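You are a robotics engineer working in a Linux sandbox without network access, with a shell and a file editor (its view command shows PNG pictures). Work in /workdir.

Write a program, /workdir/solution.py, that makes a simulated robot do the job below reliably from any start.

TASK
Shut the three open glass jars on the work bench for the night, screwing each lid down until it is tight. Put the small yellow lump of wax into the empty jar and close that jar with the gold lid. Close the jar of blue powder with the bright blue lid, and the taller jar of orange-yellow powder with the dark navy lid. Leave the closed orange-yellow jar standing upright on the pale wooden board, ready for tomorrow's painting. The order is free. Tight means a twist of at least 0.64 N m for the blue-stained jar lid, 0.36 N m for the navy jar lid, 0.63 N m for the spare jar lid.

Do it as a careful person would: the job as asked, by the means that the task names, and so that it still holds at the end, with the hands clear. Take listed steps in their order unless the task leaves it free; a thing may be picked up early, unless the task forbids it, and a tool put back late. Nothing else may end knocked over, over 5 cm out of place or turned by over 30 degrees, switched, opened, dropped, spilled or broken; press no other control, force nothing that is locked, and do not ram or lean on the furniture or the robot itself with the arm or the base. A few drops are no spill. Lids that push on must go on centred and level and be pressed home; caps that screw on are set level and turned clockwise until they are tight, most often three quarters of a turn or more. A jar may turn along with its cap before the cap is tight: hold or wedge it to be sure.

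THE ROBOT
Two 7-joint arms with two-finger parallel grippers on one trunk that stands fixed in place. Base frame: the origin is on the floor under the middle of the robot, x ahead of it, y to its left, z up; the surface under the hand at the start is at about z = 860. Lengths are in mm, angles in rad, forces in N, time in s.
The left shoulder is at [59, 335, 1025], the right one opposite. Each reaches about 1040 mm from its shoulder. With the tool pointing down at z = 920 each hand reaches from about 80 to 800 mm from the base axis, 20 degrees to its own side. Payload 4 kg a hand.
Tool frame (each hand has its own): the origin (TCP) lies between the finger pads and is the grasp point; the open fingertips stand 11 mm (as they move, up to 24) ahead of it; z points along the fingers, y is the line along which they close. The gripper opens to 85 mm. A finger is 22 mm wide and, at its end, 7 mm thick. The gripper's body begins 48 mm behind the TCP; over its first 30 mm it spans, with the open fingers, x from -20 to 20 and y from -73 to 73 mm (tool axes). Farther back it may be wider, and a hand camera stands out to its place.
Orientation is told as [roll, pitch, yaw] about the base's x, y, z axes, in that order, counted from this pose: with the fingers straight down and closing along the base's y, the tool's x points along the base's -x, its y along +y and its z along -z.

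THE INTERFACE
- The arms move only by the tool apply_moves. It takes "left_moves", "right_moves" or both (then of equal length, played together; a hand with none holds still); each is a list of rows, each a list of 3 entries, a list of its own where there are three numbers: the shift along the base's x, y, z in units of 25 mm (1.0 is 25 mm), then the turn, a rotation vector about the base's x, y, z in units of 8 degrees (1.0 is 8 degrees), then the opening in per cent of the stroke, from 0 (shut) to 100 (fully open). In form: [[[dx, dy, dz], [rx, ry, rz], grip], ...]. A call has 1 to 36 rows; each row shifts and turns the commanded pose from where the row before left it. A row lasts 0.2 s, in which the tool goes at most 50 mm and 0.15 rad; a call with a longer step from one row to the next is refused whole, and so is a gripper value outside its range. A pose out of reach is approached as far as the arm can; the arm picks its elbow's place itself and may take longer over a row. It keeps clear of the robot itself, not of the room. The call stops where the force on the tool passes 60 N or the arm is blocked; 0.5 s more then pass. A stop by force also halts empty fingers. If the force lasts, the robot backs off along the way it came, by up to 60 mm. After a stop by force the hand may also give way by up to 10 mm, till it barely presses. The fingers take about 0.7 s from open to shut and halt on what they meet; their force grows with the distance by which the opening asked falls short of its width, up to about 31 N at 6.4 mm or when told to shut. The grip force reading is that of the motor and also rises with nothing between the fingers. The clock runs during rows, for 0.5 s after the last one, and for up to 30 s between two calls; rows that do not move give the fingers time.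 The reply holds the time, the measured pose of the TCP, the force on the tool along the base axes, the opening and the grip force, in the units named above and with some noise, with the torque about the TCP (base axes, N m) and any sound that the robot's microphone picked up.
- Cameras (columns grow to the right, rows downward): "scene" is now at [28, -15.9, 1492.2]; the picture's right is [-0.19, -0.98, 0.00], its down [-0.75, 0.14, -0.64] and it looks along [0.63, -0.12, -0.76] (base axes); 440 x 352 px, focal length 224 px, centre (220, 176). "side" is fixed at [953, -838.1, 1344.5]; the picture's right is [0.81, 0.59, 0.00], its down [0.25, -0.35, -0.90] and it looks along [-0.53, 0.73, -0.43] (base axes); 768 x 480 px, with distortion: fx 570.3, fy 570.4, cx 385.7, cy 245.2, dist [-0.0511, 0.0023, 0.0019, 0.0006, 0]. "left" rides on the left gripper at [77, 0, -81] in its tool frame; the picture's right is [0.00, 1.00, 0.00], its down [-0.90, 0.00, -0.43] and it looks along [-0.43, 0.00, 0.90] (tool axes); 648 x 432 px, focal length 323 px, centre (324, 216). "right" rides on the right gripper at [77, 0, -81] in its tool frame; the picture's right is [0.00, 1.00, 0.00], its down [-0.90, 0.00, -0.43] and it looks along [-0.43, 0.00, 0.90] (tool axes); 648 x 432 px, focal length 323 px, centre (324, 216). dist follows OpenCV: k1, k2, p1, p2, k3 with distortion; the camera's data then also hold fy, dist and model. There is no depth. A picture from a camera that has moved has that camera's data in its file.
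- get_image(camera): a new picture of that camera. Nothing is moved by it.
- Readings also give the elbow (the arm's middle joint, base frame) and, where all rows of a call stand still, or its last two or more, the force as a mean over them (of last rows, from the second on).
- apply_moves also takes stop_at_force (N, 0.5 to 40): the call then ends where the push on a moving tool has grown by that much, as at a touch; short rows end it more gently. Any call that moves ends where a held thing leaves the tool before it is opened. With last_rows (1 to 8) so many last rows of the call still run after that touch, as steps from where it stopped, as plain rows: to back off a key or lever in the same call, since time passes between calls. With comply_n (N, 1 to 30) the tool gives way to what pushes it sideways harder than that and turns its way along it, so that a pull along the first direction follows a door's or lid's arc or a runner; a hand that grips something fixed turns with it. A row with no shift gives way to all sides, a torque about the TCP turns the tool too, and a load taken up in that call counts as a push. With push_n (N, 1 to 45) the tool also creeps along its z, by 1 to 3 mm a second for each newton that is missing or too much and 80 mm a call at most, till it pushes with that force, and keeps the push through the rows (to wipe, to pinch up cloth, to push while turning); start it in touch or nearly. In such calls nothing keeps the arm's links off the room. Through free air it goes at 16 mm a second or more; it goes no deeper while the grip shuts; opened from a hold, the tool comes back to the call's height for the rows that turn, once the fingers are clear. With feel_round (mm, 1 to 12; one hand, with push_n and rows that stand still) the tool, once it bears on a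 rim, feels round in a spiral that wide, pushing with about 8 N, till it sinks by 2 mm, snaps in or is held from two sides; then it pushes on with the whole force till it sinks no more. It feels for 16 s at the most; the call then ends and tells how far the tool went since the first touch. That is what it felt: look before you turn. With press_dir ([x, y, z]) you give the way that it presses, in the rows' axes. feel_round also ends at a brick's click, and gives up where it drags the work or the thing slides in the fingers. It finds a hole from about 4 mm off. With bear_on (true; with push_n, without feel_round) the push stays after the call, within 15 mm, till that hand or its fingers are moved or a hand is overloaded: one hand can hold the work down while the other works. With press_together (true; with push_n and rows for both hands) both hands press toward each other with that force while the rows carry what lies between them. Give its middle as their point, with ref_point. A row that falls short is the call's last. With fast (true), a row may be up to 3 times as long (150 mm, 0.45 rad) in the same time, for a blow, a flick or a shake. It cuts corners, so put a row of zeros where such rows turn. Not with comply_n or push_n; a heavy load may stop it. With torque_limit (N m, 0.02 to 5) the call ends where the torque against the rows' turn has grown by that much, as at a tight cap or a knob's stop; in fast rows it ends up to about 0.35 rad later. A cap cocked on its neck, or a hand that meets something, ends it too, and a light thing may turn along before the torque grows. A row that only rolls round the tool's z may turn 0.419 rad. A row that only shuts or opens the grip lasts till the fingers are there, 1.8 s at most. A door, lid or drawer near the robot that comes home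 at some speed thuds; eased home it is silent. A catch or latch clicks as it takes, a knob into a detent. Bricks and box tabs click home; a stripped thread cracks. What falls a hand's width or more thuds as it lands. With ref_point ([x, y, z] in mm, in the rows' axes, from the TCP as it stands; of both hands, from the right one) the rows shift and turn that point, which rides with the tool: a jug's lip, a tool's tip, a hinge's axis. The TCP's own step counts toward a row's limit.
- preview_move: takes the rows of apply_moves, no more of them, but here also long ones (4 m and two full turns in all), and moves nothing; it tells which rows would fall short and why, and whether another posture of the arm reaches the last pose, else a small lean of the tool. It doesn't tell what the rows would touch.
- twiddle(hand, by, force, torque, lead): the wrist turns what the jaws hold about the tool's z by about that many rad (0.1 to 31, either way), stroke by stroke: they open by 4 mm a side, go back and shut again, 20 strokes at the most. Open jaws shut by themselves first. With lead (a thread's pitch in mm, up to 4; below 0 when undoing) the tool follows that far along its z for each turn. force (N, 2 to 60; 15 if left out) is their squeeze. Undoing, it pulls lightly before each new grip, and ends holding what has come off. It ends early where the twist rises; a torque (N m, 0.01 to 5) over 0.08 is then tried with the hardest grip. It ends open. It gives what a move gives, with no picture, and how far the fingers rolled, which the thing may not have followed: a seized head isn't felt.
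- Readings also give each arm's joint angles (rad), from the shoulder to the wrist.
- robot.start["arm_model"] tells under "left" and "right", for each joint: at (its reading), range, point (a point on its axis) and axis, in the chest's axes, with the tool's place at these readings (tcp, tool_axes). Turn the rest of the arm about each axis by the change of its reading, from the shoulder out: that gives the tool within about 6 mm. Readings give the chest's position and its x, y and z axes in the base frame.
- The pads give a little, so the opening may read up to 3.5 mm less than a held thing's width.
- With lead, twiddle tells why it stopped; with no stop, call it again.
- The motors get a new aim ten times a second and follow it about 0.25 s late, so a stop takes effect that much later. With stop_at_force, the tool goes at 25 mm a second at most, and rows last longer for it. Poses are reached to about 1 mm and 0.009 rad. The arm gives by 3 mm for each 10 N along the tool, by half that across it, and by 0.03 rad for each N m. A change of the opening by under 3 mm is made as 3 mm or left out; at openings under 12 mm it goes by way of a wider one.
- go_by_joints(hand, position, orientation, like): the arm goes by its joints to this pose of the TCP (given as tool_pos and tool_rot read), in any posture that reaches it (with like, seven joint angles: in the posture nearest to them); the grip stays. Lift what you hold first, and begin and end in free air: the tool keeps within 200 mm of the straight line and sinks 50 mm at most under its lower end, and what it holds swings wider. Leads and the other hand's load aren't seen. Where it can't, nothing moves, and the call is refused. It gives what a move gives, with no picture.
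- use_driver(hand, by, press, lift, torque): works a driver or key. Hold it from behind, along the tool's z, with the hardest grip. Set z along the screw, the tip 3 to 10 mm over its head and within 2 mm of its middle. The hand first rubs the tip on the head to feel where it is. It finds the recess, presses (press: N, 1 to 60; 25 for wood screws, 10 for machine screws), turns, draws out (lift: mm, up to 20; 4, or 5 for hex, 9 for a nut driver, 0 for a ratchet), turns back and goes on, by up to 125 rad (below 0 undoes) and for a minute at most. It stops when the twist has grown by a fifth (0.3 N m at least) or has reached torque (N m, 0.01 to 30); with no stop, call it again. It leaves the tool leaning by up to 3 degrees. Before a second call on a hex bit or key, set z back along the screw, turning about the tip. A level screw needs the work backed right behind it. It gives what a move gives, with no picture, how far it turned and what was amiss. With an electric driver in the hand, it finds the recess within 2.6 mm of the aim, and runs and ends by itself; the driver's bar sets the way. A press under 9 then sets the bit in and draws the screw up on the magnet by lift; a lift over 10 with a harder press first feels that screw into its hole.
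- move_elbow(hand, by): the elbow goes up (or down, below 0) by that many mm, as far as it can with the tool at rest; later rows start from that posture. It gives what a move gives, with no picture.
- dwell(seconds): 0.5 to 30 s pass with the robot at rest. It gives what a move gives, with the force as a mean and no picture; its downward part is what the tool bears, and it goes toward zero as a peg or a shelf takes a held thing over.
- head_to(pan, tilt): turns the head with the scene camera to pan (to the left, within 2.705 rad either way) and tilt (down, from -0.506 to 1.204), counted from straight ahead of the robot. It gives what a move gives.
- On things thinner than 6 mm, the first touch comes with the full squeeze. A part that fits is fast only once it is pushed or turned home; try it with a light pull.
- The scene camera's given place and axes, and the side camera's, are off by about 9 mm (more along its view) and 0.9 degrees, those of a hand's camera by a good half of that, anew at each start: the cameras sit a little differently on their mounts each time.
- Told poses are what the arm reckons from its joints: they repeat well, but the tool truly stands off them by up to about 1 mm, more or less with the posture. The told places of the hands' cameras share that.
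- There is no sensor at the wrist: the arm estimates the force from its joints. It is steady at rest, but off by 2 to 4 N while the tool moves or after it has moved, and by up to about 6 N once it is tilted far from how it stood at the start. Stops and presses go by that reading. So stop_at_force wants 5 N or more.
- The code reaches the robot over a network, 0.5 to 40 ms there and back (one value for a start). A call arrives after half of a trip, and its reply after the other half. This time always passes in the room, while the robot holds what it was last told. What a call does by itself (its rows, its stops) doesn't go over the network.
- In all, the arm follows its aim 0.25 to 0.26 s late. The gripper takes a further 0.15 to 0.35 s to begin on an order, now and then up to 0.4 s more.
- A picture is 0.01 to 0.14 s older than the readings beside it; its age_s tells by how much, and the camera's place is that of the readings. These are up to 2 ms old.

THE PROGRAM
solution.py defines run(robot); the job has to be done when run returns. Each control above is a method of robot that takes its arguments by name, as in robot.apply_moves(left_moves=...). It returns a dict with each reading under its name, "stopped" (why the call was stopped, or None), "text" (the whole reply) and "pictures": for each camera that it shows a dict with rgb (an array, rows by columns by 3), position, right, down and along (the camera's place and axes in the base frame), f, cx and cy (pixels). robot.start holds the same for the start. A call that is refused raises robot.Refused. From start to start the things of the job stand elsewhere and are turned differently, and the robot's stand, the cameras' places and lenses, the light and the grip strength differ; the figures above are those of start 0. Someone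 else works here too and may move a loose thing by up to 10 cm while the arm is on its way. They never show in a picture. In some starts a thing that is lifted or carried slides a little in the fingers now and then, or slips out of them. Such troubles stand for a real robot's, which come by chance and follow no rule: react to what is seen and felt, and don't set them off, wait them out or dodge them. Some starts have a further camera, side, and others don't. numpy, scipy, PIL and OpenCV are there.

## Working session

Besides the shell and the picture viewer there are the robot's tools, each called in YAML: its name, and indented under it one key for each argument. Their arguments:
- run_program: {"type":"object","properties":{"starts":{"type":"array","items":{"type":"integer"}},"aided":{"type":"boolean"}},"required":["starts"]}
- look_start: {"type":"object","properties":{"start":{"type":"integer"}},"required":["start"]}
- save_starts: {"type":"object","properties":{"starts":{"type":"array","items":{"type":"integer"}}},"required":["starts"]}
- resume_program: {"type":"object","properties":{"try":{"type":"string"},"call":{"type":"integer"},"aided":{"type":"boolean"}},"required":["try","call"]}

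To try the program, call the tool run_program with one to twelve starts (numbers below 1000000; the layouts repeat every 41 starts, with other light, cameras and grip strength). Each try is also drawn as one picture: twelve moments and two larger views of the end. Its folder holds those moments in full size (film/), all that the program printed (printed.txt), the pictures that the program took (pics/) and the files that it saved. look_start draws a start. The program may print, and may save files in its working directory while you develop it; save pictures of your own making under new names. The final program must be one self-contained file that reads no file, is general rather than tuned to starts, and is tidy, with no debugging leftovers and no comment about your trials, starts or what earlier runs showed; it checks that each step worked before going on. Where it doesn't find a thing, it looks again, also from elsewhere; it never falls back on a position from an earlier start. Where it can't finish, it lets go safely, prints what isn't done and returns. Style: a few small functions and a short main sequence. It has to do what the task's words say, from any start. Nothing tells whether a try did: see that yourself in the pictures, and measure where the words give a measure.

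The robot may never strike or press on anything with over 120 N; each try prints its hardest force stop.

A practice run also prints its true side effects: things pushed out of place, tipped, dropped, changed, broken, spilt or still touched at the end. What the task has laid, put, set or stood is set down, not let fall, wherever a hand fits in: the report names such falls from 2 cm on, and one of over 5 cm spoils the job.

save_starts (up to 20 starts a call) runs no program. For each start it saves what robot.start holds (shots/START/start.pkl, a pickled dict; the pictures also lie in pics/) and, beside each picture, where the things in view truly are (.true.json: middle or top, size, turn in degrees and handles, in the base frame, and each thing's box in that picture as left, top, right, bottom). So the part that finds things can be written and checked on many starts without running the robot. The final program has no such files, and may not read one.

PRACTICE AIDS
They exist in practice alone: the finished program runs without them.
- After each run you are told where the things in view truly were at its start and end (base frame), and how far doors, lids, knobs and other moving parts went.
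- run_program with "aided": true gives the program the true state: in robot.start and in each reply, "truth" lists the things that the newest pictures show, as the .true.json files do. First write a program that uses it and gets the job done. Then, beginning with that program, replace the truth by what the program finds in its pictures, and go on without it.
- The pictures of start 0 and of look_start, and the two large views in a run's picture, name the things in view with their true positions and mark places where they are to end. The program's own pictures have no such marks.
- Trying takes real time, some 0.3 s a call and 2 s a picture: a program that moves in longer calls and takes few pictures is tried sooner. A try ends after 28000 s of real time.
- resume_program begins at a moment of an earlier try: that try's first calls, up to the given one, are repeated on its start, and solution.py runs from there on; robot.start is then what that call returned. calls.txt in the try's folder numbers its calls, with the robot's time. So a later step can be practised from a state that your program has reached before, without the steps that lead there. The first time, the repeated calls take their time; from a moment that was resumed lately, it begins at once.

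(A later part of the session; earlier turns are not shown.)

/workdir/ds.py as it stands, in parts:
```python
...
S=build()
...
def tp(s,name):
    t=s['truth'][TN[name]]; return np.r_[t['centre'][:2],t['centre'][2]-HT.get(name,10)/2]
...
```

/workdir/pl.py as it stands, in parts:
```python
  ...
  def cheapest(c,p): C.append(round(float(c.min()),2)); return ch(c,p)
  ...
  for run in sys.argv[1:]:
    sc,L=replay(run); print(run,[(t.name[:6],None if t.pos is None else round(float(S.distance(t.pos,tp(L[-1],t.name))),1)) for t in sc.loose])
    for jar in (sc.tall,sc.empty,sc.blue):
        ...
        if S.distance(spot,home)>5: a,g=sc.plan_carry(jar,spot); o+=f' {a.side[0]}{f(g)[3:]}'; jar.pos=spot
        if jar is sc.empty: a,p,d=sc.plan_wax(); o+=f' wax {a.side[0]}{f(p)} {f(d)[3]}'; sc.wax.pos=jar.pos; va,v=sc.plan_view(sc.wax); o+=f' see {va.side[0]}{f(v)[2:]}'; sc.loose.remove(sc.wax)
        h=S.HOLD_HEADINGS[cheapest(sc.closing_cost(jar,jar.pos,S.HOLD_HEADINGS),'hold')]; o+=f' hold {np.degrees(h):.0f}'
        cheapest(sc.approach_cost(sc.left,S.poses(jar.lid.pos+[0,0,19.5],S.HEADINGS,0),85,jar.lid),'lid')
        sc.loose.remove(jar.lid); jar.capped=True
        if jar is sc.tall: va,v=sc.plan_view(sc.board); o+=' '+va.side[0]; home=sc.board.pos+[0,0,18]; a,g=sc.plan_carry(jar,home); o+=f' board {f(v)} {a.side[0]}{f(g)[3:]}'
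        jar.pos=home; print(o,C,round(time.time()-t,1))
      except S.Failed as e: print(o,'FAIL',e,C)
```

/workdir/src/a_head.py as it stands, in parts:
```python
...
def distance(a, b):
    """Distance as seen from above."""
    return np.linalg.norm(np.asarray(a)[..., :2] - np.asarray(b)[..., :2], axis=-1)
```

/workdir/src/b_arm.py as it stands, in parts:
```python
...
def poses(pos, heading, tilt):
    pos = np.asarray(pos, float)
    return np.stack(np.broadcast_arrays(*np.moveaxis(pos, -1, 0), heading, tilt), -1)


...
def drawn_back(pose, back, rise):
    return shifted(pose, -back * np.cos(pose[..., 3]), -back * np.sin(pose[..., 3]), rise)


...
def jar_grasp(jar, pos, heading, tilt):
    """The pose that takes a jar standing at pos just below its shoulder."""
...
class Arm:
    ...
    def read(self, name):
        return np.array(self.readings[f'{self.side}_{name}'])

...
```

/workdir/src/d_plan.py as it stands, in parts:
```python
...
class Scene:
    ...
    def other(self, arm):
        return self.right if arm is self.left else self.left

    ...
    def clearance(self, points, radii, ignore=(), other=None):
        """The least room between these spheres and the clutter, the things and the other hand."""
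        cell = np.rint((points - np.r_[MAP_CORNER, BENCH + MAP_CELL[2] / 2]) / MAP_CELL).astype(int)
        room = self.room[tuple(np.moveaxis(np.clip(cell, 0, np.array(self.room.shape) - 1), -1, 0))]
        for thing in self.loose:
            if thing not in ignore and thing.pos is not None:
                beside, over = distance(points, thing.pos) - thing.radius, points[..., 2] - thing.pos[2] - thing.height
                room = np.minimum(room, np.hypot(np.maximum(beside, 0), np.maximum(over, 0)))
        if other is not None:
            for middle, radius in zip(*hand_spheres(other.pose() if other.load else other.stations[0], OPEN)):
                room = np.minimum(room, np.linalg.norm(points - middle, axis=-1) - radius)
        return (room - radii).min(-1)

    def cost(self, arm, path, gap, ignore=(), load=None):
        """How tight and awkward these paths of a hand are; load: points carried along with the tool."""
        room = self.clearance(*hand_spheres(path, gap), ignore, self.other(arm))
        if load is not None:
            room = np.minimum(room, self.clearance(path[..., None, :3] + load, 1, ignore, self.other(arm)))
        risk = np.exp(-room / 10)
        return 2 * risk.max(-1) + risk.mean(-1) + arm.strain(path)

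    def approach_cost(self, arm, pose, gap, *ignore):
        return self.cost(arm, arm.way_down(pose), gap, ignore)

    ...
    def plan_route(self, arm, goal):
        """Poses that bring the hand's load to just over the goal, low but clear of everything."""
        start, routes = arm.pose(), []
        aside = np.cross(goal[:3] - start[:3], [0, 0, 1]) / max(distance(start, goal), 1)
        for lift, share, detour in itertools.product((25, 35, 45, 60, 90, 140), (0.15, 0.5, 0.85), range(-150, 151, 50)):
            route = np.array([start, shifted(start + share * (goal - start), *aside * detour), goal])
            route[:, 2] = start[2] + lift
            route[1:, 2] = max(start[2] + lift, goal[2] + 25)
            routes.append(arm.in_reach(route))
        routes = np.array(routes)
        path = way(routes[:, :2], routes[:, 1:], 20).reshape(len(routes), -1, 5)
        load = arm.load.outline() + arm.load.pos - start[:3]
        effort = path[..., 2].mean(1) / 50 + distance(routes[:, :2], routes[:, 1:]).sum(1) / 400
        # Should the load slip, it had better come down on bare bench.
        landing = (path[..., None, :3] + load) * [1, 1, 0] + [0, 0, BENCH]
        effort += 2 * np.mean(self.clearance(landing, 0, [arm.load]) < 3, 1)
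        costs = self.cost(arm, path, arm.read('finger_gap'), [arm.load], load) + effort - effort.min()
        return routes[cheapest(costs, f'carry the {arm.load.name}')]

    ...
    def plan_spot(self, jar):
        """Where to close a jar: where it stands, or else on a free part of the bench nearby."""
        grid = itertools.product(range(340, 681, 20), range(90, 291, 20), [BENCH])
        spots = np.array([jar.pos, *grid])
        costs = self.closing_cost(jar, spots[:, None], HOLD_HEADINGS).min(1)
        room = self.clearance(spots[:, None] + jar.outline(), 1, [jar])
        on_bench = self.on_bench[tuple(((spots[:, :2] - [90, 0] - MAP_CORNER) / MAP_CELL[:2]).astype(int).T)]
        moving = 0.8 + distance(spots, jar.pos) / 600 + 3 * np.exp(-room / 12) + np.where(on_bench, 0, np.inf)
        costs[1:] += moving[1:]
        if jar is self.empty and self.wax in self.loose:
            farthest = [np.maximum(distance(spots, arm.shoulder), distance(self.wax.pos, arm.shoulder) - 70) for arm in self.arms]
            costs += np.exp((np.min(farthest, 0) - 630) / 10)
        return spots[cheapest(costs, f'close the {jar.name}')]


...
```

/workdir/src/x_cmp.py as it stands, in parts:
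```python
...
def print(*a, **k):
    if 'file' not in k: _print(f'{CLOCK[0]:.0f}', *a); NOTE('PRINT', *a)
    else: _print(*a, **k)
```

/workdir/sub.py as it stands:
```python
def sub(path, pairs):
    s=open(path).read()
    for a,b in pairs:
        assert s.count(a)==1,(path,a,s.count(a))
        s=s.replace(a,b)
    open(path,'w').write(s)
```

```bash
cd /workdir; python - <<'E'
from sub import sub
sub('src/d_plan.py',[("""                room = np.minimum(room, np.hypot(np.maximum(beside, 0), np.maximum(over, 0)))
""","""                room = np.minimum(room, np.where((beside > 0) & (over > 0), np.hypot(beside, over), np.maximum(beside, over)))
"""),("""            room = np.minimum(room, self.clearance(path[..., None, :3] + load, 1, ignore, self.other(arm)))
""","""            room = np.minimum(room, 2 * self.clearance(path[..., None, :3] + load, 7, ignore, self.other(arm)))
"""),("np.where(on_bench, 0, np.inf)","np.where(on_bench & (room > 5), 0, np.inf)")])
E
python rt.py runs/02[0-4]_* runs/019_* > /tmp/rt.txt; cat /tmp/rt.txt
cat > mv.py <<'E'
import sys,re,glob
for f in sys.argv[1:]:
    L=open(f+'/log.txt').read().split('\n'); 
    for i,l in enumerate(L):
        m=re.match(r'\s*([\d.]+)\s+~ (.*?) (\[.*?\]) -> (\[.*?\])',l)
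        if not m: continue
        a,b=eval(m[3]),eval(m[4])
        if abs(a[2]-b[2])<2 and a[2] in(903,918,865,869,936) and ((a[0]-b[0])**2+(a[1]-b[1])**2)**.5>12:
            prev=[x for x in L[max(0,i-6):i] if re.match(r'\s*[\d.]+ [lr] ',x)][-2:]
            print(f,m[1],m[2],a,b,'\n     ','\n      '.join(p[:70] for p in prev))
E
python mv.py runs/0{19,2*}_*
```

```text
runs/020_start1 25 25 L 17 H 64 | 25 43 L 22 H 44 | 139 139 L 23 H 31 | 139 139 L 23 H 31
runs/020_start2 60 60 L 30 H 59 | 25 43 L 25 H 51 | 25 25 L 76 H 88 | 25 25 L 76 H 88 | 25 25 L 17 H 54 | 25 25 L 17 H 54
runs/020_start3 45 45 L 17 H 37 | 25 25 L 12 H 62 | 25 25 L 12 H 73 | 25 25 L 70 H 75 | 25 25 L 70 H 75
runs/020_start48 25 25 L 85 H 104 | 25 43 L 22 H 70 | 25 25 L 22 H 62 | 25 25 L 32 H 72 | 90 90 L 22 H 23 | 90 90 L 22 H 23
runs/021_start4 25 25 L 10 H 37 | 25 43 L 25 H 53 | 25 25 L 9 H 17 | 25 25 L 9 H 17
runs/021_start5 140 140 L 15 H 62 | 25 43 L 22 H 34 | 90 90 L 15 H 41 | 90 90 L 15 H 41
runs/021_start6 35 35 L 22 H 25 | 25 43 L 25 H 51 | 90 90 L 22 H 53 | 90 90 L 22 H 53
runs/021_start8 60 60 L 30 H 61 | 25 43 L 25 H 65 | 35 35 L 24 H 70 | 25 25 L 17 H 71
runs/022_start10 45 45 L 10 H 32 | 25 43 L 25 H 81 | 25 25 L 73 H 56 | 25 25 L 73 H 56 | 35 35 L 18 H 55 | 35 35 L 18 H 55
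runs/022_start11 35 35 L 17 H 74 | 25 43 L 22 H 64 | 60 60 L 24 H 52 | 60 60 L 24 H 52
runs/022_start12 35 35 L 22 H 36 | 25 43 L 25 H 70 | 25 25 L 43 H 76 | 25 25 L 127 H 157
runs/022_start14 35 35 L 18 H 36 | 25 43 L 25 H 60 | 25 25 L 69 H 83 | 25 25 L 69 H 83 | 25 25 L 17 H 59 | 25 25 L 17 H 59
runs/022_start15 45 45 L 22 H 49 | 25 43 L 18 H 73
runs/022_start46 140 140 L 18 H 58 | 25 43 L 14 H 23 | 90 90 L 11 H 17 | 90 90 L 11 H 17
runs/022_start47 45 45 L 22 H 25 | 25 43 L 22 H 54 | 90 90 L 22 H 23 | 90 90 L 22 H 23
runs/022_start9 25 25 L 10 H 28 | 25 43 L 25 H 52 | 25 25 L 39 H 81 | 25 25 L 107 H 127
runs/023_start14 35 35 L 18 H 36 | 25 43 L 25 H 60 | 25 25 L 70 H 83 | 25 25 L 70 H 83 | 25 25 L 17 H 58 | 25 25 L 17 H 58
runs/023_start17 35 43 L 17 H 27 | 25 25 L 102 H 122 | 25 25 L 102 H 130
runs/023_start18 45 45 L 14 H 41 | 25 43 L 25 H 53 | 25 25 L 100 H 110 | 25 25 L 100 H 110
runs/023_start19 45 45 L 17 H 79 | 25 25 L 102 H 130 | 25 25 L 102 H 130
runs/023_start20 45 45 L 22 H 51 | 25 43 L 25 H 16 | 25 25 L 64 H 61 | 25 25 L 64 H 61 | 25 25 L 18 H 22 | 25 25 L 18 H 22
runs/023_start21 35 35 L 20 H 50 | 60 60 L 30 H 67 | 25 25 L 54 H 81 | 25 25 L 54 H 81 | 25 25 L 50 H 70 | 25 25 L 50 H 70
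runs/023_start22 45 45 L 22 H 48 | 25 43 L 25 H 60 | 25 25 L 45 H 77 | 25 25 L 119 H 143
runs/023_start23 45 45 L 14 H 48 | 25 43 L 25 H 28
runs/024_start24 45 45 L 22 H 52 | 25 43 L 25 H 48 | 35 35 L 22 H 35 | 35 35 L 22 H 35
runs/024_start25 35 35 L 26 H 98 | 25 43 L 25 H 61 | 25 25 L 47 H 31 | 25 25 L 47 H 31
runs/024_start26 35 35 L 9 H 7 | 25 43 L 22 H 51 | 25 25 L 17 H 62 | 25 25 L 17 H 62
runs/024_start27 35 35 L 23 H 91 | 25 43 L 22 H 47 | 25 25 L 12 H 32 | 25 25 L 12 H 32
runs/024_start28 45 45 L 22 H 67 | 25 43 L 25 H 77 | 25 25 L 39 H 54 | 25 25 L 39 H 54 | 25 25 L 22 H 49 | 25 25 L 22 H 49
runs/024_start29 25 43 L 20 H 82
runs/024_start42 25 25 L 25 H 65 | 25 43 L 22 H 44 | 90 90 L 14 H 17 | 90 90 L 14 H 17
runs/024_start87 139 139 L 14 H 55 | 25 43 L 14 H 19 | 60 60 L 10 H 12 | 60 60 L 10 H 12
runs/019_start0 35 35 L 17 H 44 | 25 43 L 25 H 52 | 45 45 L 18 H 42 | 45 45 L 18 H 42
runs/019_start13 89 89 L 22 H 34 | 25 25 L 47 H 97 | 25 25 L 129 H 150 | 45 45 L 18 H 74 | 45 45 L 18 H 74
runs/019_start16 45 45 L 22 H 41 | 25 43 L 14 H 37 | 35 35 L 26 H 49 | 25 25 L 21 H 49
runs/019_start7 60 60 L 24 H 75 | 60 60 L 30 H 99 | 25 25 L 23 H 62 | 25 25 L 22 H 65 | 90 90 L 14 H 14 | 90 90 L 14 H 14
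runs/020_start2 123.8 ochre pigment jar [764.0, -170.0, 918.0] [752.0, -167.0, 918.0] 
       122.3 r apply 3 [761.9, -172.7, 943.8] [50.0, 42.0] gap 66.8 F [-0.8,
       123.8 r apply 3 [761.9, -172.4, 1004.1] [50.0, 42.0] gap 56.3 F [1.3,
runs/020_start2 389.3 spare jar [749.0, 127.0, 903.0] [698.0, 143.0, 903.0] 
       387.3 l go_by 0 [716.1, 141.5, 1070.2] [-20.0, 30.0] gap 85.0 F [-1.0
       389.3 l apply 3 [735.9, 133.0, 986.3] [-20.0, 30.0] gap 85.0 F [-2.2,
runs/022_start10 125.6 ochre pigment jar [894.0, -158.0, 918.0] [902.0, -167.0, 918.0] 
       123.9 r apply 3 [892.8, -158.6, 943.4] [30.0, 42.0] gap 66.4 F [2.0, 
       125.6 r apply 3 [892.6, -158.0, 1003.7] [30.0, 42.0] gap 16.5 F [1.8,
runs/022_start10 558.9 spare jar [638.0, 147.0, 903.0] [659.0, 137.0, 903.0] 
       557.5 l apply 2 [634.8, 148.4, 941.7] [-20.0, 30.0] gap 64.0 F [0.5, 
       558.9 l apply 2 [655.7, 137.4, 942.0] [-20.0, 30.0] gap 64.0 F [-2.9,
runs/022_start10 560.8 spare jar [659.0, 137.0, 903.0] [772.0, 63.0, 903.0] 
       558.9 l apply 2 [655.7, 137.4, 942.0] [-20.0, 30.0] gap 64.0 F [-2.9,
       560.8 l apply 7 [768.8, 63.7, 941.9] [-20.0, 30.0] gap 64.0 F [-3.3, 
runs/023_start21 249.9 spare jar [690.0, 2.0, 903.0] [708.0, 59.0, 903.0] 
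       248.6 r go_by 0 [659.2, -14.9, 1069.9] [30.0, 30.0] gap 85.3 G 0.1 F 
       249.9 r apply 3 [674.3, -6.4, 986.6] [30.0, 30.0] gap 85.3 G 0.1 F [-
runs/023_start21 251.2 spare jar [708.0, 59.0, 903.0] [714.0, 77.0, 903.0] 
       249.9 r apply 3 [674.3, -6.4, 986.6] [30.0, 30.0] gap 85.3 G 0.1 F [-
       251.2 r apply 3 [661.1, -13.9, 1055.5] [30.0, 30.0] gap 85.3 G 0.2 F 
runs/023_start22 254.5 spare jar [315.0, 252.0, 903.0] [323.0, 194.0, 903.0] 
       253.3 l go_by 0 [313.1, 253.5, 1070.3] [-20.0, 0.0] gap 85.2 G 0.1 F 
       254.5 l apply 3 [313.9, 251.6, 991.8] [-20.0, -0.0] gap 85.2 G 0.0 F 
runs/023_start22 255.8 spare jar [323.0, 194.0, 903.0] [328.0, 152.0, 903.0] 
       254.5 l apply 3 [313.9, 251.6, 991.8] [-20.0, -0.0] gap 85.2 G 0.0 F 
       255.8 l apply 3 [313.3, 251.9, 1070.4] [-20.0, -0.0] gap 85.2 G 0.1 F
runs/024_start87 133.7 spare jar [559.0, 110.0, 903.0] [515.0, 225.0, 903.0] 
       129.1 r apply 6 [583.6, -69.7, 968.9] [80.0, 42.0] gap 66.3 G 27.7 F 
       133.7 r apply 17 [581.7, 286.9, 969.4] [80.0, 42.0] gap 66.3 G 27.2 F
```

```bash
cd /workdir; python - <<'E'
from sub import sub
sub('src/d_plan.py',[("""        for lift, share, detour in itertools.product((25, 35, 45, 60, 90, 140), (0.15, 0.5, 0.85), range(-150, 151, 50)):
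""","""        lifts, shares, detours = (25, 35, 45, 60, 90, 115, 150), (0.1, 0.35, 0.65, 0.9), range(-280, 281, 40)
        for lift, share, detour in itertools.product(lifts, shares, detours):
""")])
E
time python rt.py runs/02[0-4]_* runs/019_* > /tmp/rt.txt; cat /tmp/rt.txt; python rt.py runs/024_start{87,42,26} runs/020_start{1,48} runs/021_start6 runs/019_start{13,7} runs/023_start21 >/dev/null
```

```text
runs/020_start1 25 25 L 17 H 64 | 25 43 L 22 H 37 | 114 114 L 16 H 24 | 114 114 L 16 H 24
runs/020_start2 60 60 L 30 H 74 | 25 43 L 25 H 51 | 25 25 L 76 H 88 | 25 25 L 76 H 88 | 25 25 L 17 H 54 | 25 25 L 17 H 54
runs/020_start3 45 45 L 17 H 44 | 25 25 L 12 H 62 | 25 25 L 12 H 73 | 25 25 L 70 H 75 | 25 25 L 70 H 75
runs/020_start48 25 25 L 85 H 104 | 25 43 L 22 H 70 | 35 35 L 25 H 71 | 25 25 L 32 H 72 | 90 90 L 22 H 23 | 90 90 L 22 H 23
runs/021_start4 35 35 L 10 H 22 | 25 43 L 25 H 43 | 25 25 L 9 H 17 | 25 25 L 9 H 17
runs/021_start5 25 25 L 10 H 11 | 25 43 L 22 H 33 | 90 90 L 26 H 22 | 90 90 L 26 H 22
runs/021_start6 35 35 L 22 H 32 | 25 43 L 25 H 44 | 90 90 L 22 H 58 | 90 90 L 22 H 58
runs/021_start8 45 45 L 17 H 56 | 25 43 L 25 H 65 | 25 25 L 17 H 65 | 25 25 L 17 H 71
runs/022_start10 25 25 L 10 H 31 | 25 43 L 25 H 81 | 25 25 L 73 H 56 | 25 25 L 73 H 56 | 35 35 L 18 H 55 | 35 35 L 18 H 55
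runs/022_start11 35 35 L 17 H 74 | 25 43 L 22 H 75 | 60 60 L 24 H 52 | 60 60 L 24 H 52
runs/022_start12 35 35 L 22 H 36 | 25 43 L 25 H 70 | 25 25 L 44 H 71 | 25 25 L 127 H 157
runs/022_start14 35 35 L 21 H 32 | 25 43 L 25 H 42 | 25 25 L 69 H 83 | 25 25 L 69 H 83 | 25 25 L 17 H 59 | 25 25 L 17 H 59
runs/022_start15 45 45 L 22 H 49 | 25 43 L 22 H 56
runs/022_start46 35 35 L 10 H 19 | 25 43 L 25 H 20 | 114 114 L 15 H 23 | 114 114 L 15 H 23
runs/022_start47 45 45 L 22 H 33 | 25 43 L 22 H 48 | 90 90 L 20 H 39 | 90 90 L 20 H 39
runs/022_start9 25 25 L 10 H 34 | 25 43 L 25 H 52 | 25 25 L 40 H 80 | 25 25 L 107 H 127
runs/023_start14 35 35 L 21 H 32 | 25 43 L 25 H 49 | 25 25 L 70 H 83 | 25 25 L 70 H 83 | 25 25 L 17 H 58 | 25 25 L 17 H 58
runs/023_start17 35 43 L 17 H 75 | 25 25 L 102 H 122 | 25 25 L 102 H 130
runs/023_start18 60 60 L 24 H 59 | 25 43 L 22 H 53 | 25 25 L 100 H 110 | 25 25 L 100 H 110
runs/023_start19 45 45 L 17 H 79 | 25 25 L 102 H 130 | 25 25 L 102 H 130
runs/023_start20 45 45 L 22 H 59 | 25 43 L 23 H 20 | 25 25 L 64 H 61 | 25 25 L 64 H 61 | 25 25 L 18 H 29 | 25 25 L 18 H 29
runs/023_start21 35 35 L 22 H 53 | 25 43 L 24 H 61 | 25 25 L 54 H 81 | 25 25 L 54 H 81 | 25 25 L 50 H 70 | 25 25 L 50 H 70
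runs/023_start22 45 45 L 22 H 45 | 25 43 L 25 H 60 | 25 25 L 47 H 71 | 25 25 L 119 H 143
runs/023_start23 60 60 L 26 H 48 | 25 43 L 24 H 29
runs/024_start24 45 45 L 17 H 40 | 25 43 L 25 H 49 | 35 35 L 22 H 29 | 35 35 L 22 H 29
runs/024_start25 25 25 L 19 H 91 | 25 43 L 25 H 61 | 25 25 L 29 H 48 | 25 25 L 29 H 48
runs/024_start26 35 35 L 9 H 7 | 25 43 L 22 H 60 | 25 25 L 17 H 62 | 25 25 L 17 H 62
runs/024_start27 35 35 L 23 H 91 | 25 43 L 22 H 56 | 25 25 L 12 H 32 | 25 25 L 12 H 32
runs/024_start28 35 35 L 22 H 89 | 25 43 L 25 H 77 | 25 25 L 39 H 54 | 25 25 L 39 H 54 | 25 25 L 22 H 49 | 25 25 L 22 H 49
runs/024_start29 25 43 L 23 H 51
runs/024_start42 25 25 L 25 H 65 | 25 43 L 22 H 37 | 114 114 L 25 H 34 | 114 114 L 25 H 34
runs/024_start87 25 25 L 10 H 10 | 25 43 L 25 H 18 | 90 90 L 15 H 45 | 90 90 L 15 H 45
runs/019_start0 35 35 L 17 H 49 | 25 43 L 25 H 52 | 45 45 L 18 H 42 | 45 45 L 18 H 42
runs/019_start13 45 45 L 17 H 48 | 25 25 L 47 H 97 | 25 25 L 129 H 150 | 45 45 L 18 H 74 | 45 45 L 18 H 74
runs/019_start16 45 45 L 22 H 49 | 25 43 L 16 H 25 | 35 35 L 26 H 49 | 25 25 L 21 H 49
runs/019_start7 60 60 L 22 H 92 | 25 43 L 25 H 80 | 25 25 L 23 H 62 | 25 25 L 22 H 65 | 90 90 L 14 H 15 | 90 90 L 14 H 15
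real	6m17.541s
user	6m53.650s
sys	0m14.889s
```

View /workdir/v/a.png

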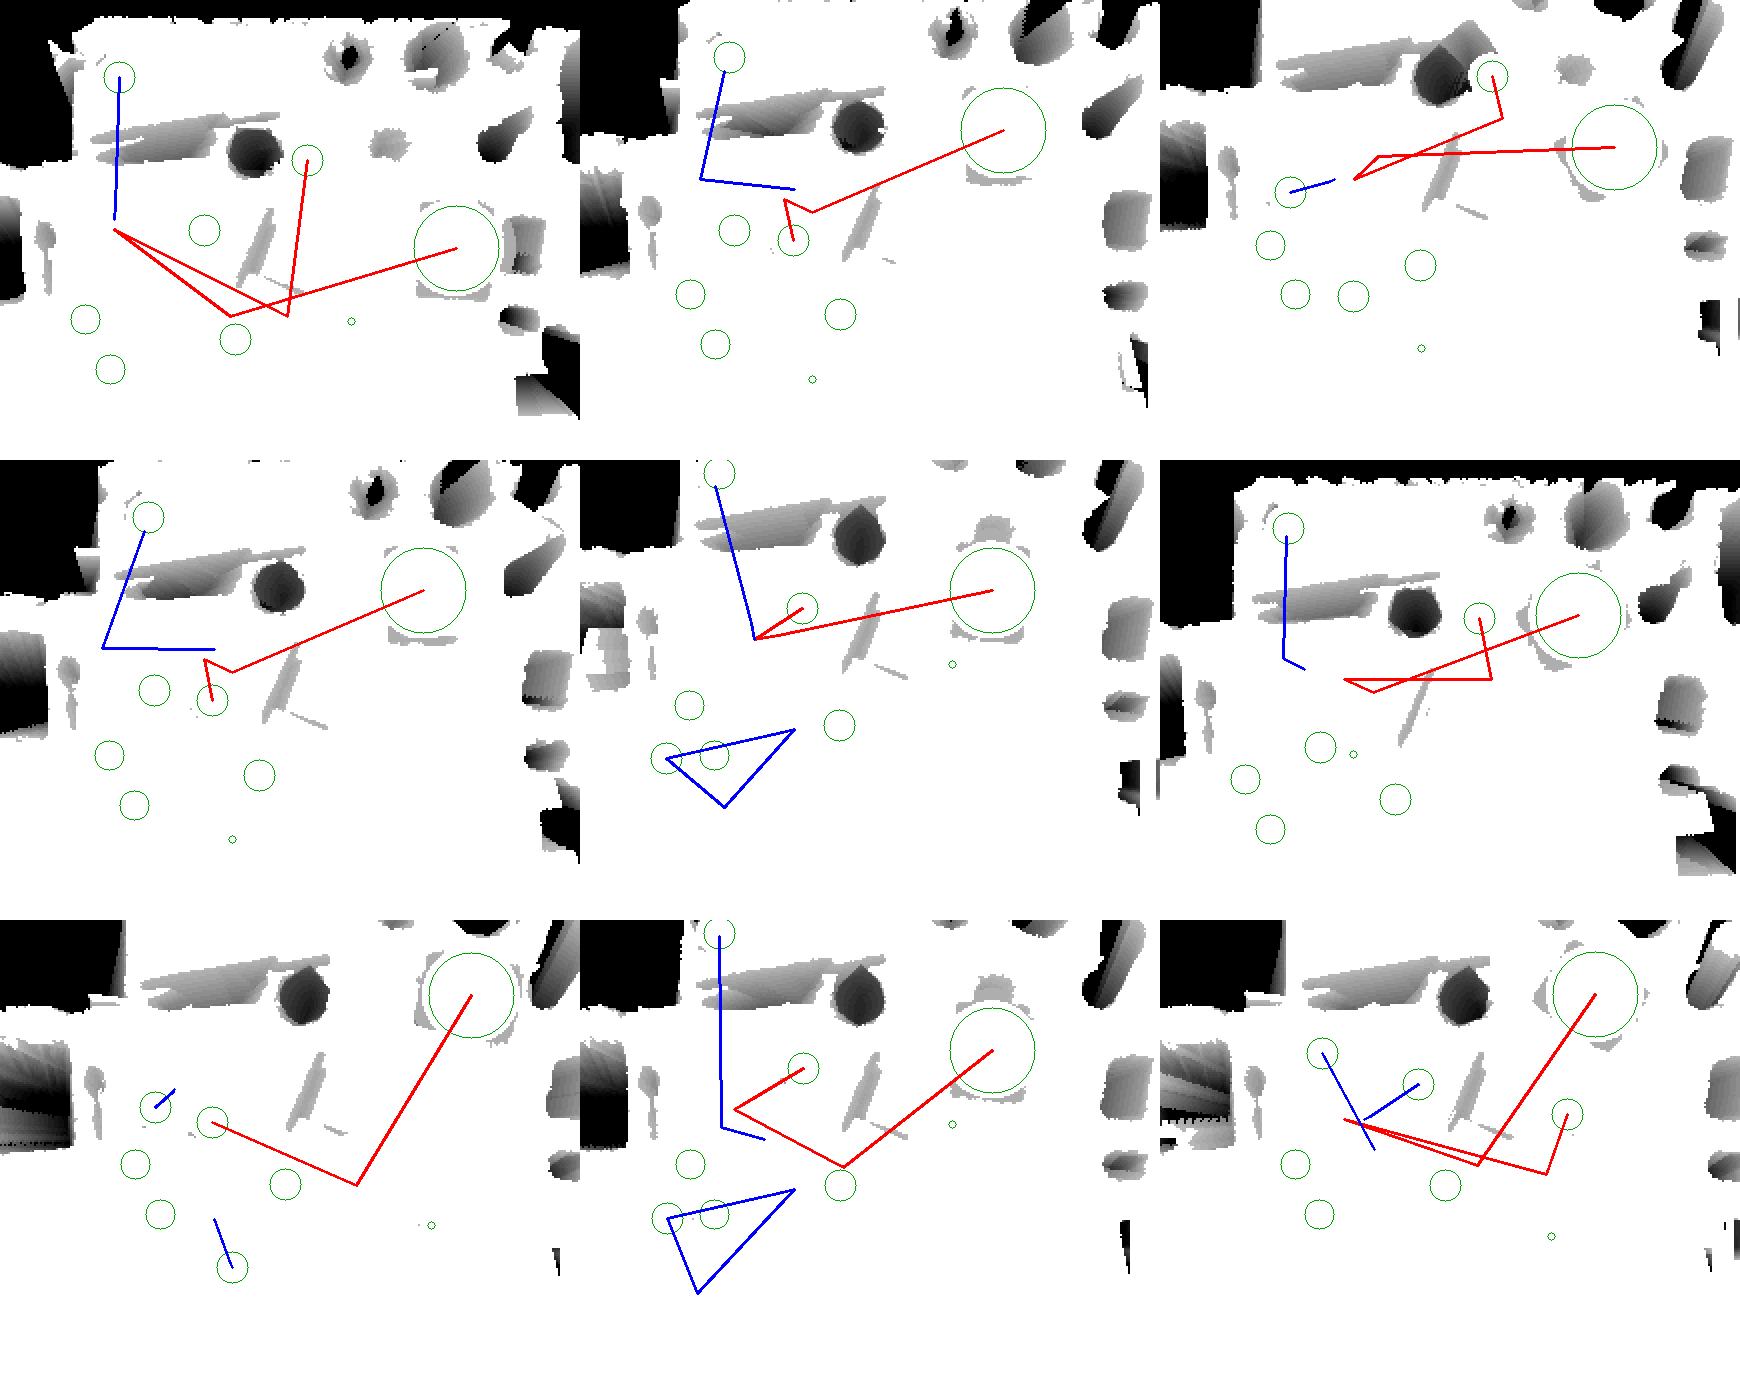

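```bash
cd /workdir; python - <<'E'
s=open('pl.py').read()
s=s.replace("sc.wax.pos=jar.pos; va","a.pose=lambda:p; a.load=sc.wax; a.read=lambda n:15; r=sc.plan_route(a,S.drawn_back(d,60,60)); a.load=None; sc.wax.pos=jar.pos; va")
s=s.replace("""        cheapest(sc.approach_cost(sc.left,S.poses(jar.lid.pos+[0,0,19.5],S.HEADINGS,0),85,jar.lid),'lid')
""","""        picks=S.poses(jar.lid.pos+[0,0,19.5],S.HEADINGS,0); pk=picks[cheapest(sc.approach_cost(sc.left,picks,85,jar.lid)+0.2*abs(S.HEADINGS-h),'lid')]
        l,r=sc.arms; l.pose=lambda:pk; l.load=jar.lid; l.read=lambda n:61; r.load=jar; r.pose=lambda:S.jar_grasp(jar,jar.pos,h,S.HOLD_TILT)
        rt=sc.plan_route(l,S.poses(jar.pos+[0,0,jar.height-4.7+19.5],h,0)); o+=f' lid lift {rt[0,2]-pk[2]:.0f}'; l.load=r.load=None
""")
s=s.replace("jar.pos=home; print(o,C,round(time.time()-t,1))","jar.pos=home; print('  ',jar.name[:5],C,o[o.index(' lid lift'):][:13],'<<<' if max(C)>4 else '')")
s=s.replace("print(run,[(t.name[:6],None if t.pos is None else round(float(S.distance(t.pos,tp(L[-1],t.name))),1)) for t in sc.loose])","print(run)")
open('pl.py','w').write(s)
E
(python pl.py runs/02[0-2]_* > /tmp/p1.txt & python pl.py runs/02[34]_* runs/019_* > /tmp/p2.txt; wait); cat /tmp/p1.txt /tmp/p2.txt | paste - - - - | sed 's/runs\///; s/lid lift//g; s/  */ /g' | cut -c1-260
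```

```text
020_start1	 orang [1.16, 0.12, 0.18, 0.05, 0.57, 0.45, 0.3] 25 	 empty [0.22, 0.05, 0.03, 0.44, 0.22, 0.19, 0.31] 25 	 blue [1.54, 0.67, 0.24, 0.04, 0.6] 25 
020_start2	 orang [1.76, 0.35, 0.22, 0.06, 0.72, 0.44, 0.36] 25 	 empty [1.16, 0.17, 0.34, 0.16, 0.44, 0.08, 0.03, 0.25] 25 	 blue [1.24, 0.22, 0.11, 0.12, 0.25] 25 
020_start3	 orang [0.64, 0.64, 0.15, 1.47, 0.61, 0.6] 25 	 empty [1.24, 0.07, 0.07, 0.13, 0.44, 0.19, 0.07, 0.24] 25 	 blue [1.02, 0.14, 0.09, 0.11, 0.28] 25 
020_start48	 orang [1.17, 0.17, 0.18, 0.06, 0.54, 0.45, 0.22] 25 	 empty [1.5, 0.04, 0.18, 0.05, 0.44, 0.23, 0.06, 0.24] 25 	 blue [1.48, 1.36, 0.11, 0.19, 0.27] 25 
021_start4	 orang [2.15, 0.4, 0.34, 0.04, 0.32, 0.45, 0.26] 25 	 empty [0.11, 0.12, 0.03, 0.44, 0.07, 0.03, 0.27] 25 	 blue [1.53, 0.72, 0.13, 0.18, 0.24] 25 
021_start5	 orang [1.7, 0.34, 0.22, 0.03, 1.18, 0.46, 0.34] 25 	 empty [0.39, 0.18, 0.01, 0.44, 0.39, 0.32, 0.75] 25 	 blue [1.58, 0.54, 0.3, 0.12, 0.56] 25 
021_start6	 orang [1.44, 0.24, 0.14, 0.05, 0.71, 0.44, 0.22] 25 	 empty [0.48, 0.54, 0.48, 0.44, 0.19, 0.34, 0.45] 25 	 blue [1.48, 0.73, 0.18, 0.17, 0.28] 25 
021_start8	 orang [1.51, 0.2, 0.37, 0.08, 0.33, 0.44, 0.22] 25 	 empty [1.29, 0.09, 0.09, 0.16, 0.44, 0.14, 0.04, 0.24] 25 	 blue [0.78, 0.78, 0.14, 0.31] 25 
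022_start10	 orang [1.76, 0.58, 0.21, 0.09, 0.65, 0.44, 0.23] 25 	 empty [1.32, 0.18, 0.38, 0.21, 0.44, 0.13, 0.05, 0.26] 25 	 blue [1.21, 0.24, 0.13, 0.12, 0.27] 25 
022_start11	 orang [1.11, 0.1, 0.2, 0.89, 1.63, 0.44, 0.37] 115 	 empty [0.16, 0.07, 0.05, 0.44, 0.14, 0.06, 0.24] 25 	 blue [1.22, 0.45, 0.25, 0.18, 0.29] 25 
022_start12	 orang [1.52, 0.16, 0.39, 0.06, 0.34, 0.45, 0.21] 25 	 empty [1.3, 0.05, 0.1, 0.01, 0.44, 0.19, 0.07, 0.24] 25 	 blue [0.62, 0.62, 0.15, 0.39] 25 
022_start14	 orang [1.84, 0.16, 0.32, 0.05, 0.45, 0.44, 0.16] 25 	 empty [1.39, 0.1, 0.2, 0.03, 0.44, 0.24, 0.07, 0.26] 25 	 blue [1.37, 0.08, 0.26, 0.08, 0.24] 25 
022_start15	 orang [1.65, 0.21, 0.22, 0.51, 1.33, 0.44, 0.22] 90 	 empty [0.28, 0.09, 0.11, 0.44, 0.27, 0.06, 0.24] 25 	 blue [1.0, 1.0, 0.19, 0.28] 25 
022_start46	 orang [1.7, 0.34, 0.22, 0.03, 1.19, 0.45, 0.45] 25 	 empty [0.42, 0.17, 0.08, 0.44, 0.42, 0.33, 0.76] 25 	 blue [1.57, 0.58, 0.3, 0.13, 0.51] 25 
022_start47	 orang [1.44, 0.23, 0.14, 0.05, 0.72, 0.44, 0.22] 25 	 empty [0.48, 0.52, 0.48, 0.44, 0.2, 0.35, 0.45] 25 	 blue [1.53, 0.68, 0.23, 0.18, 0.29] 25 
022_start9	 orang [1.86, 0.55, 0.33, 0.05, 0.56, 0.44, 0.27] 25 	 empty [1.34, 0.07, 0.22, 0.07, 0.44, 0.17, 0.06, 0.24] 25 	 blue [0.36, 0.36, 0.06, 0.3] 25 
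023_start14	 orang [1.84, 0.17, 0.32, 0.05, 0.45, 0.44, 0.16] 25 	 empty [1.39, 0.1, 0.2, 0.03, 0.44, 0.24, 0.07, 0.26] 25 	 blue [1.37, 0.08, 0.26, 0.07, 0.24] 25 
023_start17	 orang [0.63, 0.63, 0.26, 0.44, 0.44, 0.22] 25 	 empty [1.28, 0.03, 0.2, 0.07, 0.44, 0.23, 0.08, 0.26] 25 	 blue [0.41, 0.41, 0.02, 0.25] 25 
023_start18	 orang [1.93, 0.41, 0.27, 0.08, 0.96, 0.44, 0.4] 25 	 empty [0.5, 0.17, 0.07, 0.45, 0.5, 0.07, 0.23] 25 	 blue [1.04, 0.14, 0.14, 0.09, 0.3] 25 
023_start19	 orang [0.43, 0.43, 0.13, 0.54, 0.44, 0.23] 25 	 empty [1.28, 0.03, 0.09, 0.04, 0.44, 0.19, 0.06, 0.24] 25 	 blue [0.54, 0.54, 0.07, 0.32] 25 
023_start20	 orang [1.8, 0.3, 0.18, 0.07, 1.17, 0.45, 0.35] 25 	 empty [1.67, 0.12, 0.23, 0.1, 0.44, 0.42, 0.07, 0.25] 25 	 blue [1.4, 0.42, 0.16, 0.12, 0.24] 25 
023_start21	 orang [1.72, 0.21, 0.17, 0.08, 0.79, 0.7, 0.29] 25 	 empty [1.27, 0.17, 0.41, 0.29, 0.44, 0.12, 0.02, 0.25] 25 	 blue [1.32, 0.2, 0.16, 0.03, 0.24] 25 
023_start22	 orang [1.91, 0.19, 0.37, 0.06, 0.64, 0.44, 0.24] 25 	 empty [1.47, 0.1, 0.12, 0.17, 0.44, 0.29, 0.06, 0.25] 25 	 blue [0.34, 0.34, 0.08, 0.28] 25 
023_start23	 orang [1.82, 0.27, 0.37, 0.09, 0.8, 0.44, 0.3] 25 	 empty [0.5, 0.22, 0.07, 0.44, 0.5, 0.11, 0.26] 25 	 blue [0.24, 0.24, 0.04, 0.36] 25 
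024_start24	 orang [2.4, 0.26, 0.43, 0.09, 0.79, 0.44, 0.29] 25 	 empty [0.14, 0.3, 0.04, 0.44, 0.14, 0.03, 0.24] 25 	 blue [1.44, 0.15, 0.24, 0.11, 0.24] 25 
024_start25	 orang [2.38, 0.1, 0.63, 0.04, 0.33, 0.45, 0.15] 25 	 empty [1.3, 0.15, 0.23, 0.02, 0.44, 0.17, 0.06, 0.24] 25 	 blue [0.38, 0.38, 0.12, 0.25] 25 
024_start26	 orang [1.7, 2.02, 0.31, 0.09, 0.62, 0.44, 0.21] 25 	 empty [0.38, 0.02, 0.02, 0.44, 0.37, 0.11, 0.25] 25 	 blue [1.08, 0.11, 0.12, 0.07, 0.28] 25 
024_start27	 orang [1.82, 0.15, 0.62, 0.08, 0.65, 0.7, 0.29] 25 	 empty [0.5, 0.23, 0.22, 0.44, 0.19, 0.07, 0.24] 25 	 blue [1.4, 0.49, 0.11, 0.13, 0.28] 25 
024_start28	 orang [1.9, 0.22, 0.26, 0.11, 0.59, 0.44, 0.22] 25 	 empty [1.21, 0.13, 0.14, 0.02, 0.44, 0.14, 0.05, 0.25] 25 	 blue [1.14, 0.32, 0.12, 0.11, 0.27] 25 
024_start29	 orang [0.93, 0.93, 0.05, 0.51, 0.45, 0.15] 25 	 empty [0.93, 0.26, 0.1, 0.44, 0.93, 0.13, 0.27] 25 	 blue [0.54, 0.54, 0.07, 0.26] 25 
024_start42	 orang [1.16, 0.12, 0.18, 0.05, 0.59, 0.45, 0.3] 25 	 empty [0.21, 0.05, 0.03, 0.44, 0.21, 0.19, 0.31] 25 	 blue [1.53, 0.72, 0.23, 0.04, 0.52] 25 
024_start87	 orang [1.7, 0.37, 0.22, 0.03, 1.17, 0.45, 0.52] 25 	 empty [0.39, 0.18, 0.07, 0.44, 0.39, 0.32, 0.75] 25 	 blue [1.58, 0.53, 0.3, 0.12, 0.56] 25 
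019_start0	 orang [1.25, 0.11, 0.17, 0.19, 0.61, 0.45, 0.53] 25 	 empty [0.63, 0.06, 0.01, 0.45, 0.63, 0.06, 0.24] 25 	 blue [1.43, 0.39, 0.23, 0.11, 0.24] 25 
019_start13	 orang [1.18, 1.18, 0.08, 0.96, 0.7, 0.42] 25 	 empty [1.62, 0.02, 0.36, 0.13, 0.45, 0.58, 0.17, 0.25] 25 	 blue [1.22, 0.11, 0.31, 0.18, 0.34] 25 
019_start16	 orang [1.82, 0.33, 0.15, 0.06, 0.37, 0.45, 0.41] 25 	 empty [1.79, 0.1, 0.09, 0.09, 0.44, 0.25, 0.12, 0.25] 25 	 blue [0.32, 0.32, 0.09, 0.24] 25 
019_start7	 orang [1.25, 0.18, 0.17, 0.05, 0.74, 0.45, 0.25] 25 	 empty [1.5, 0.04, 0.17, 0.05, 0.44, 0.23, 0.09, 0.24] 25 	 blue [1.64, 1.86, 0.13, 0.27, 0.25] 25 
```

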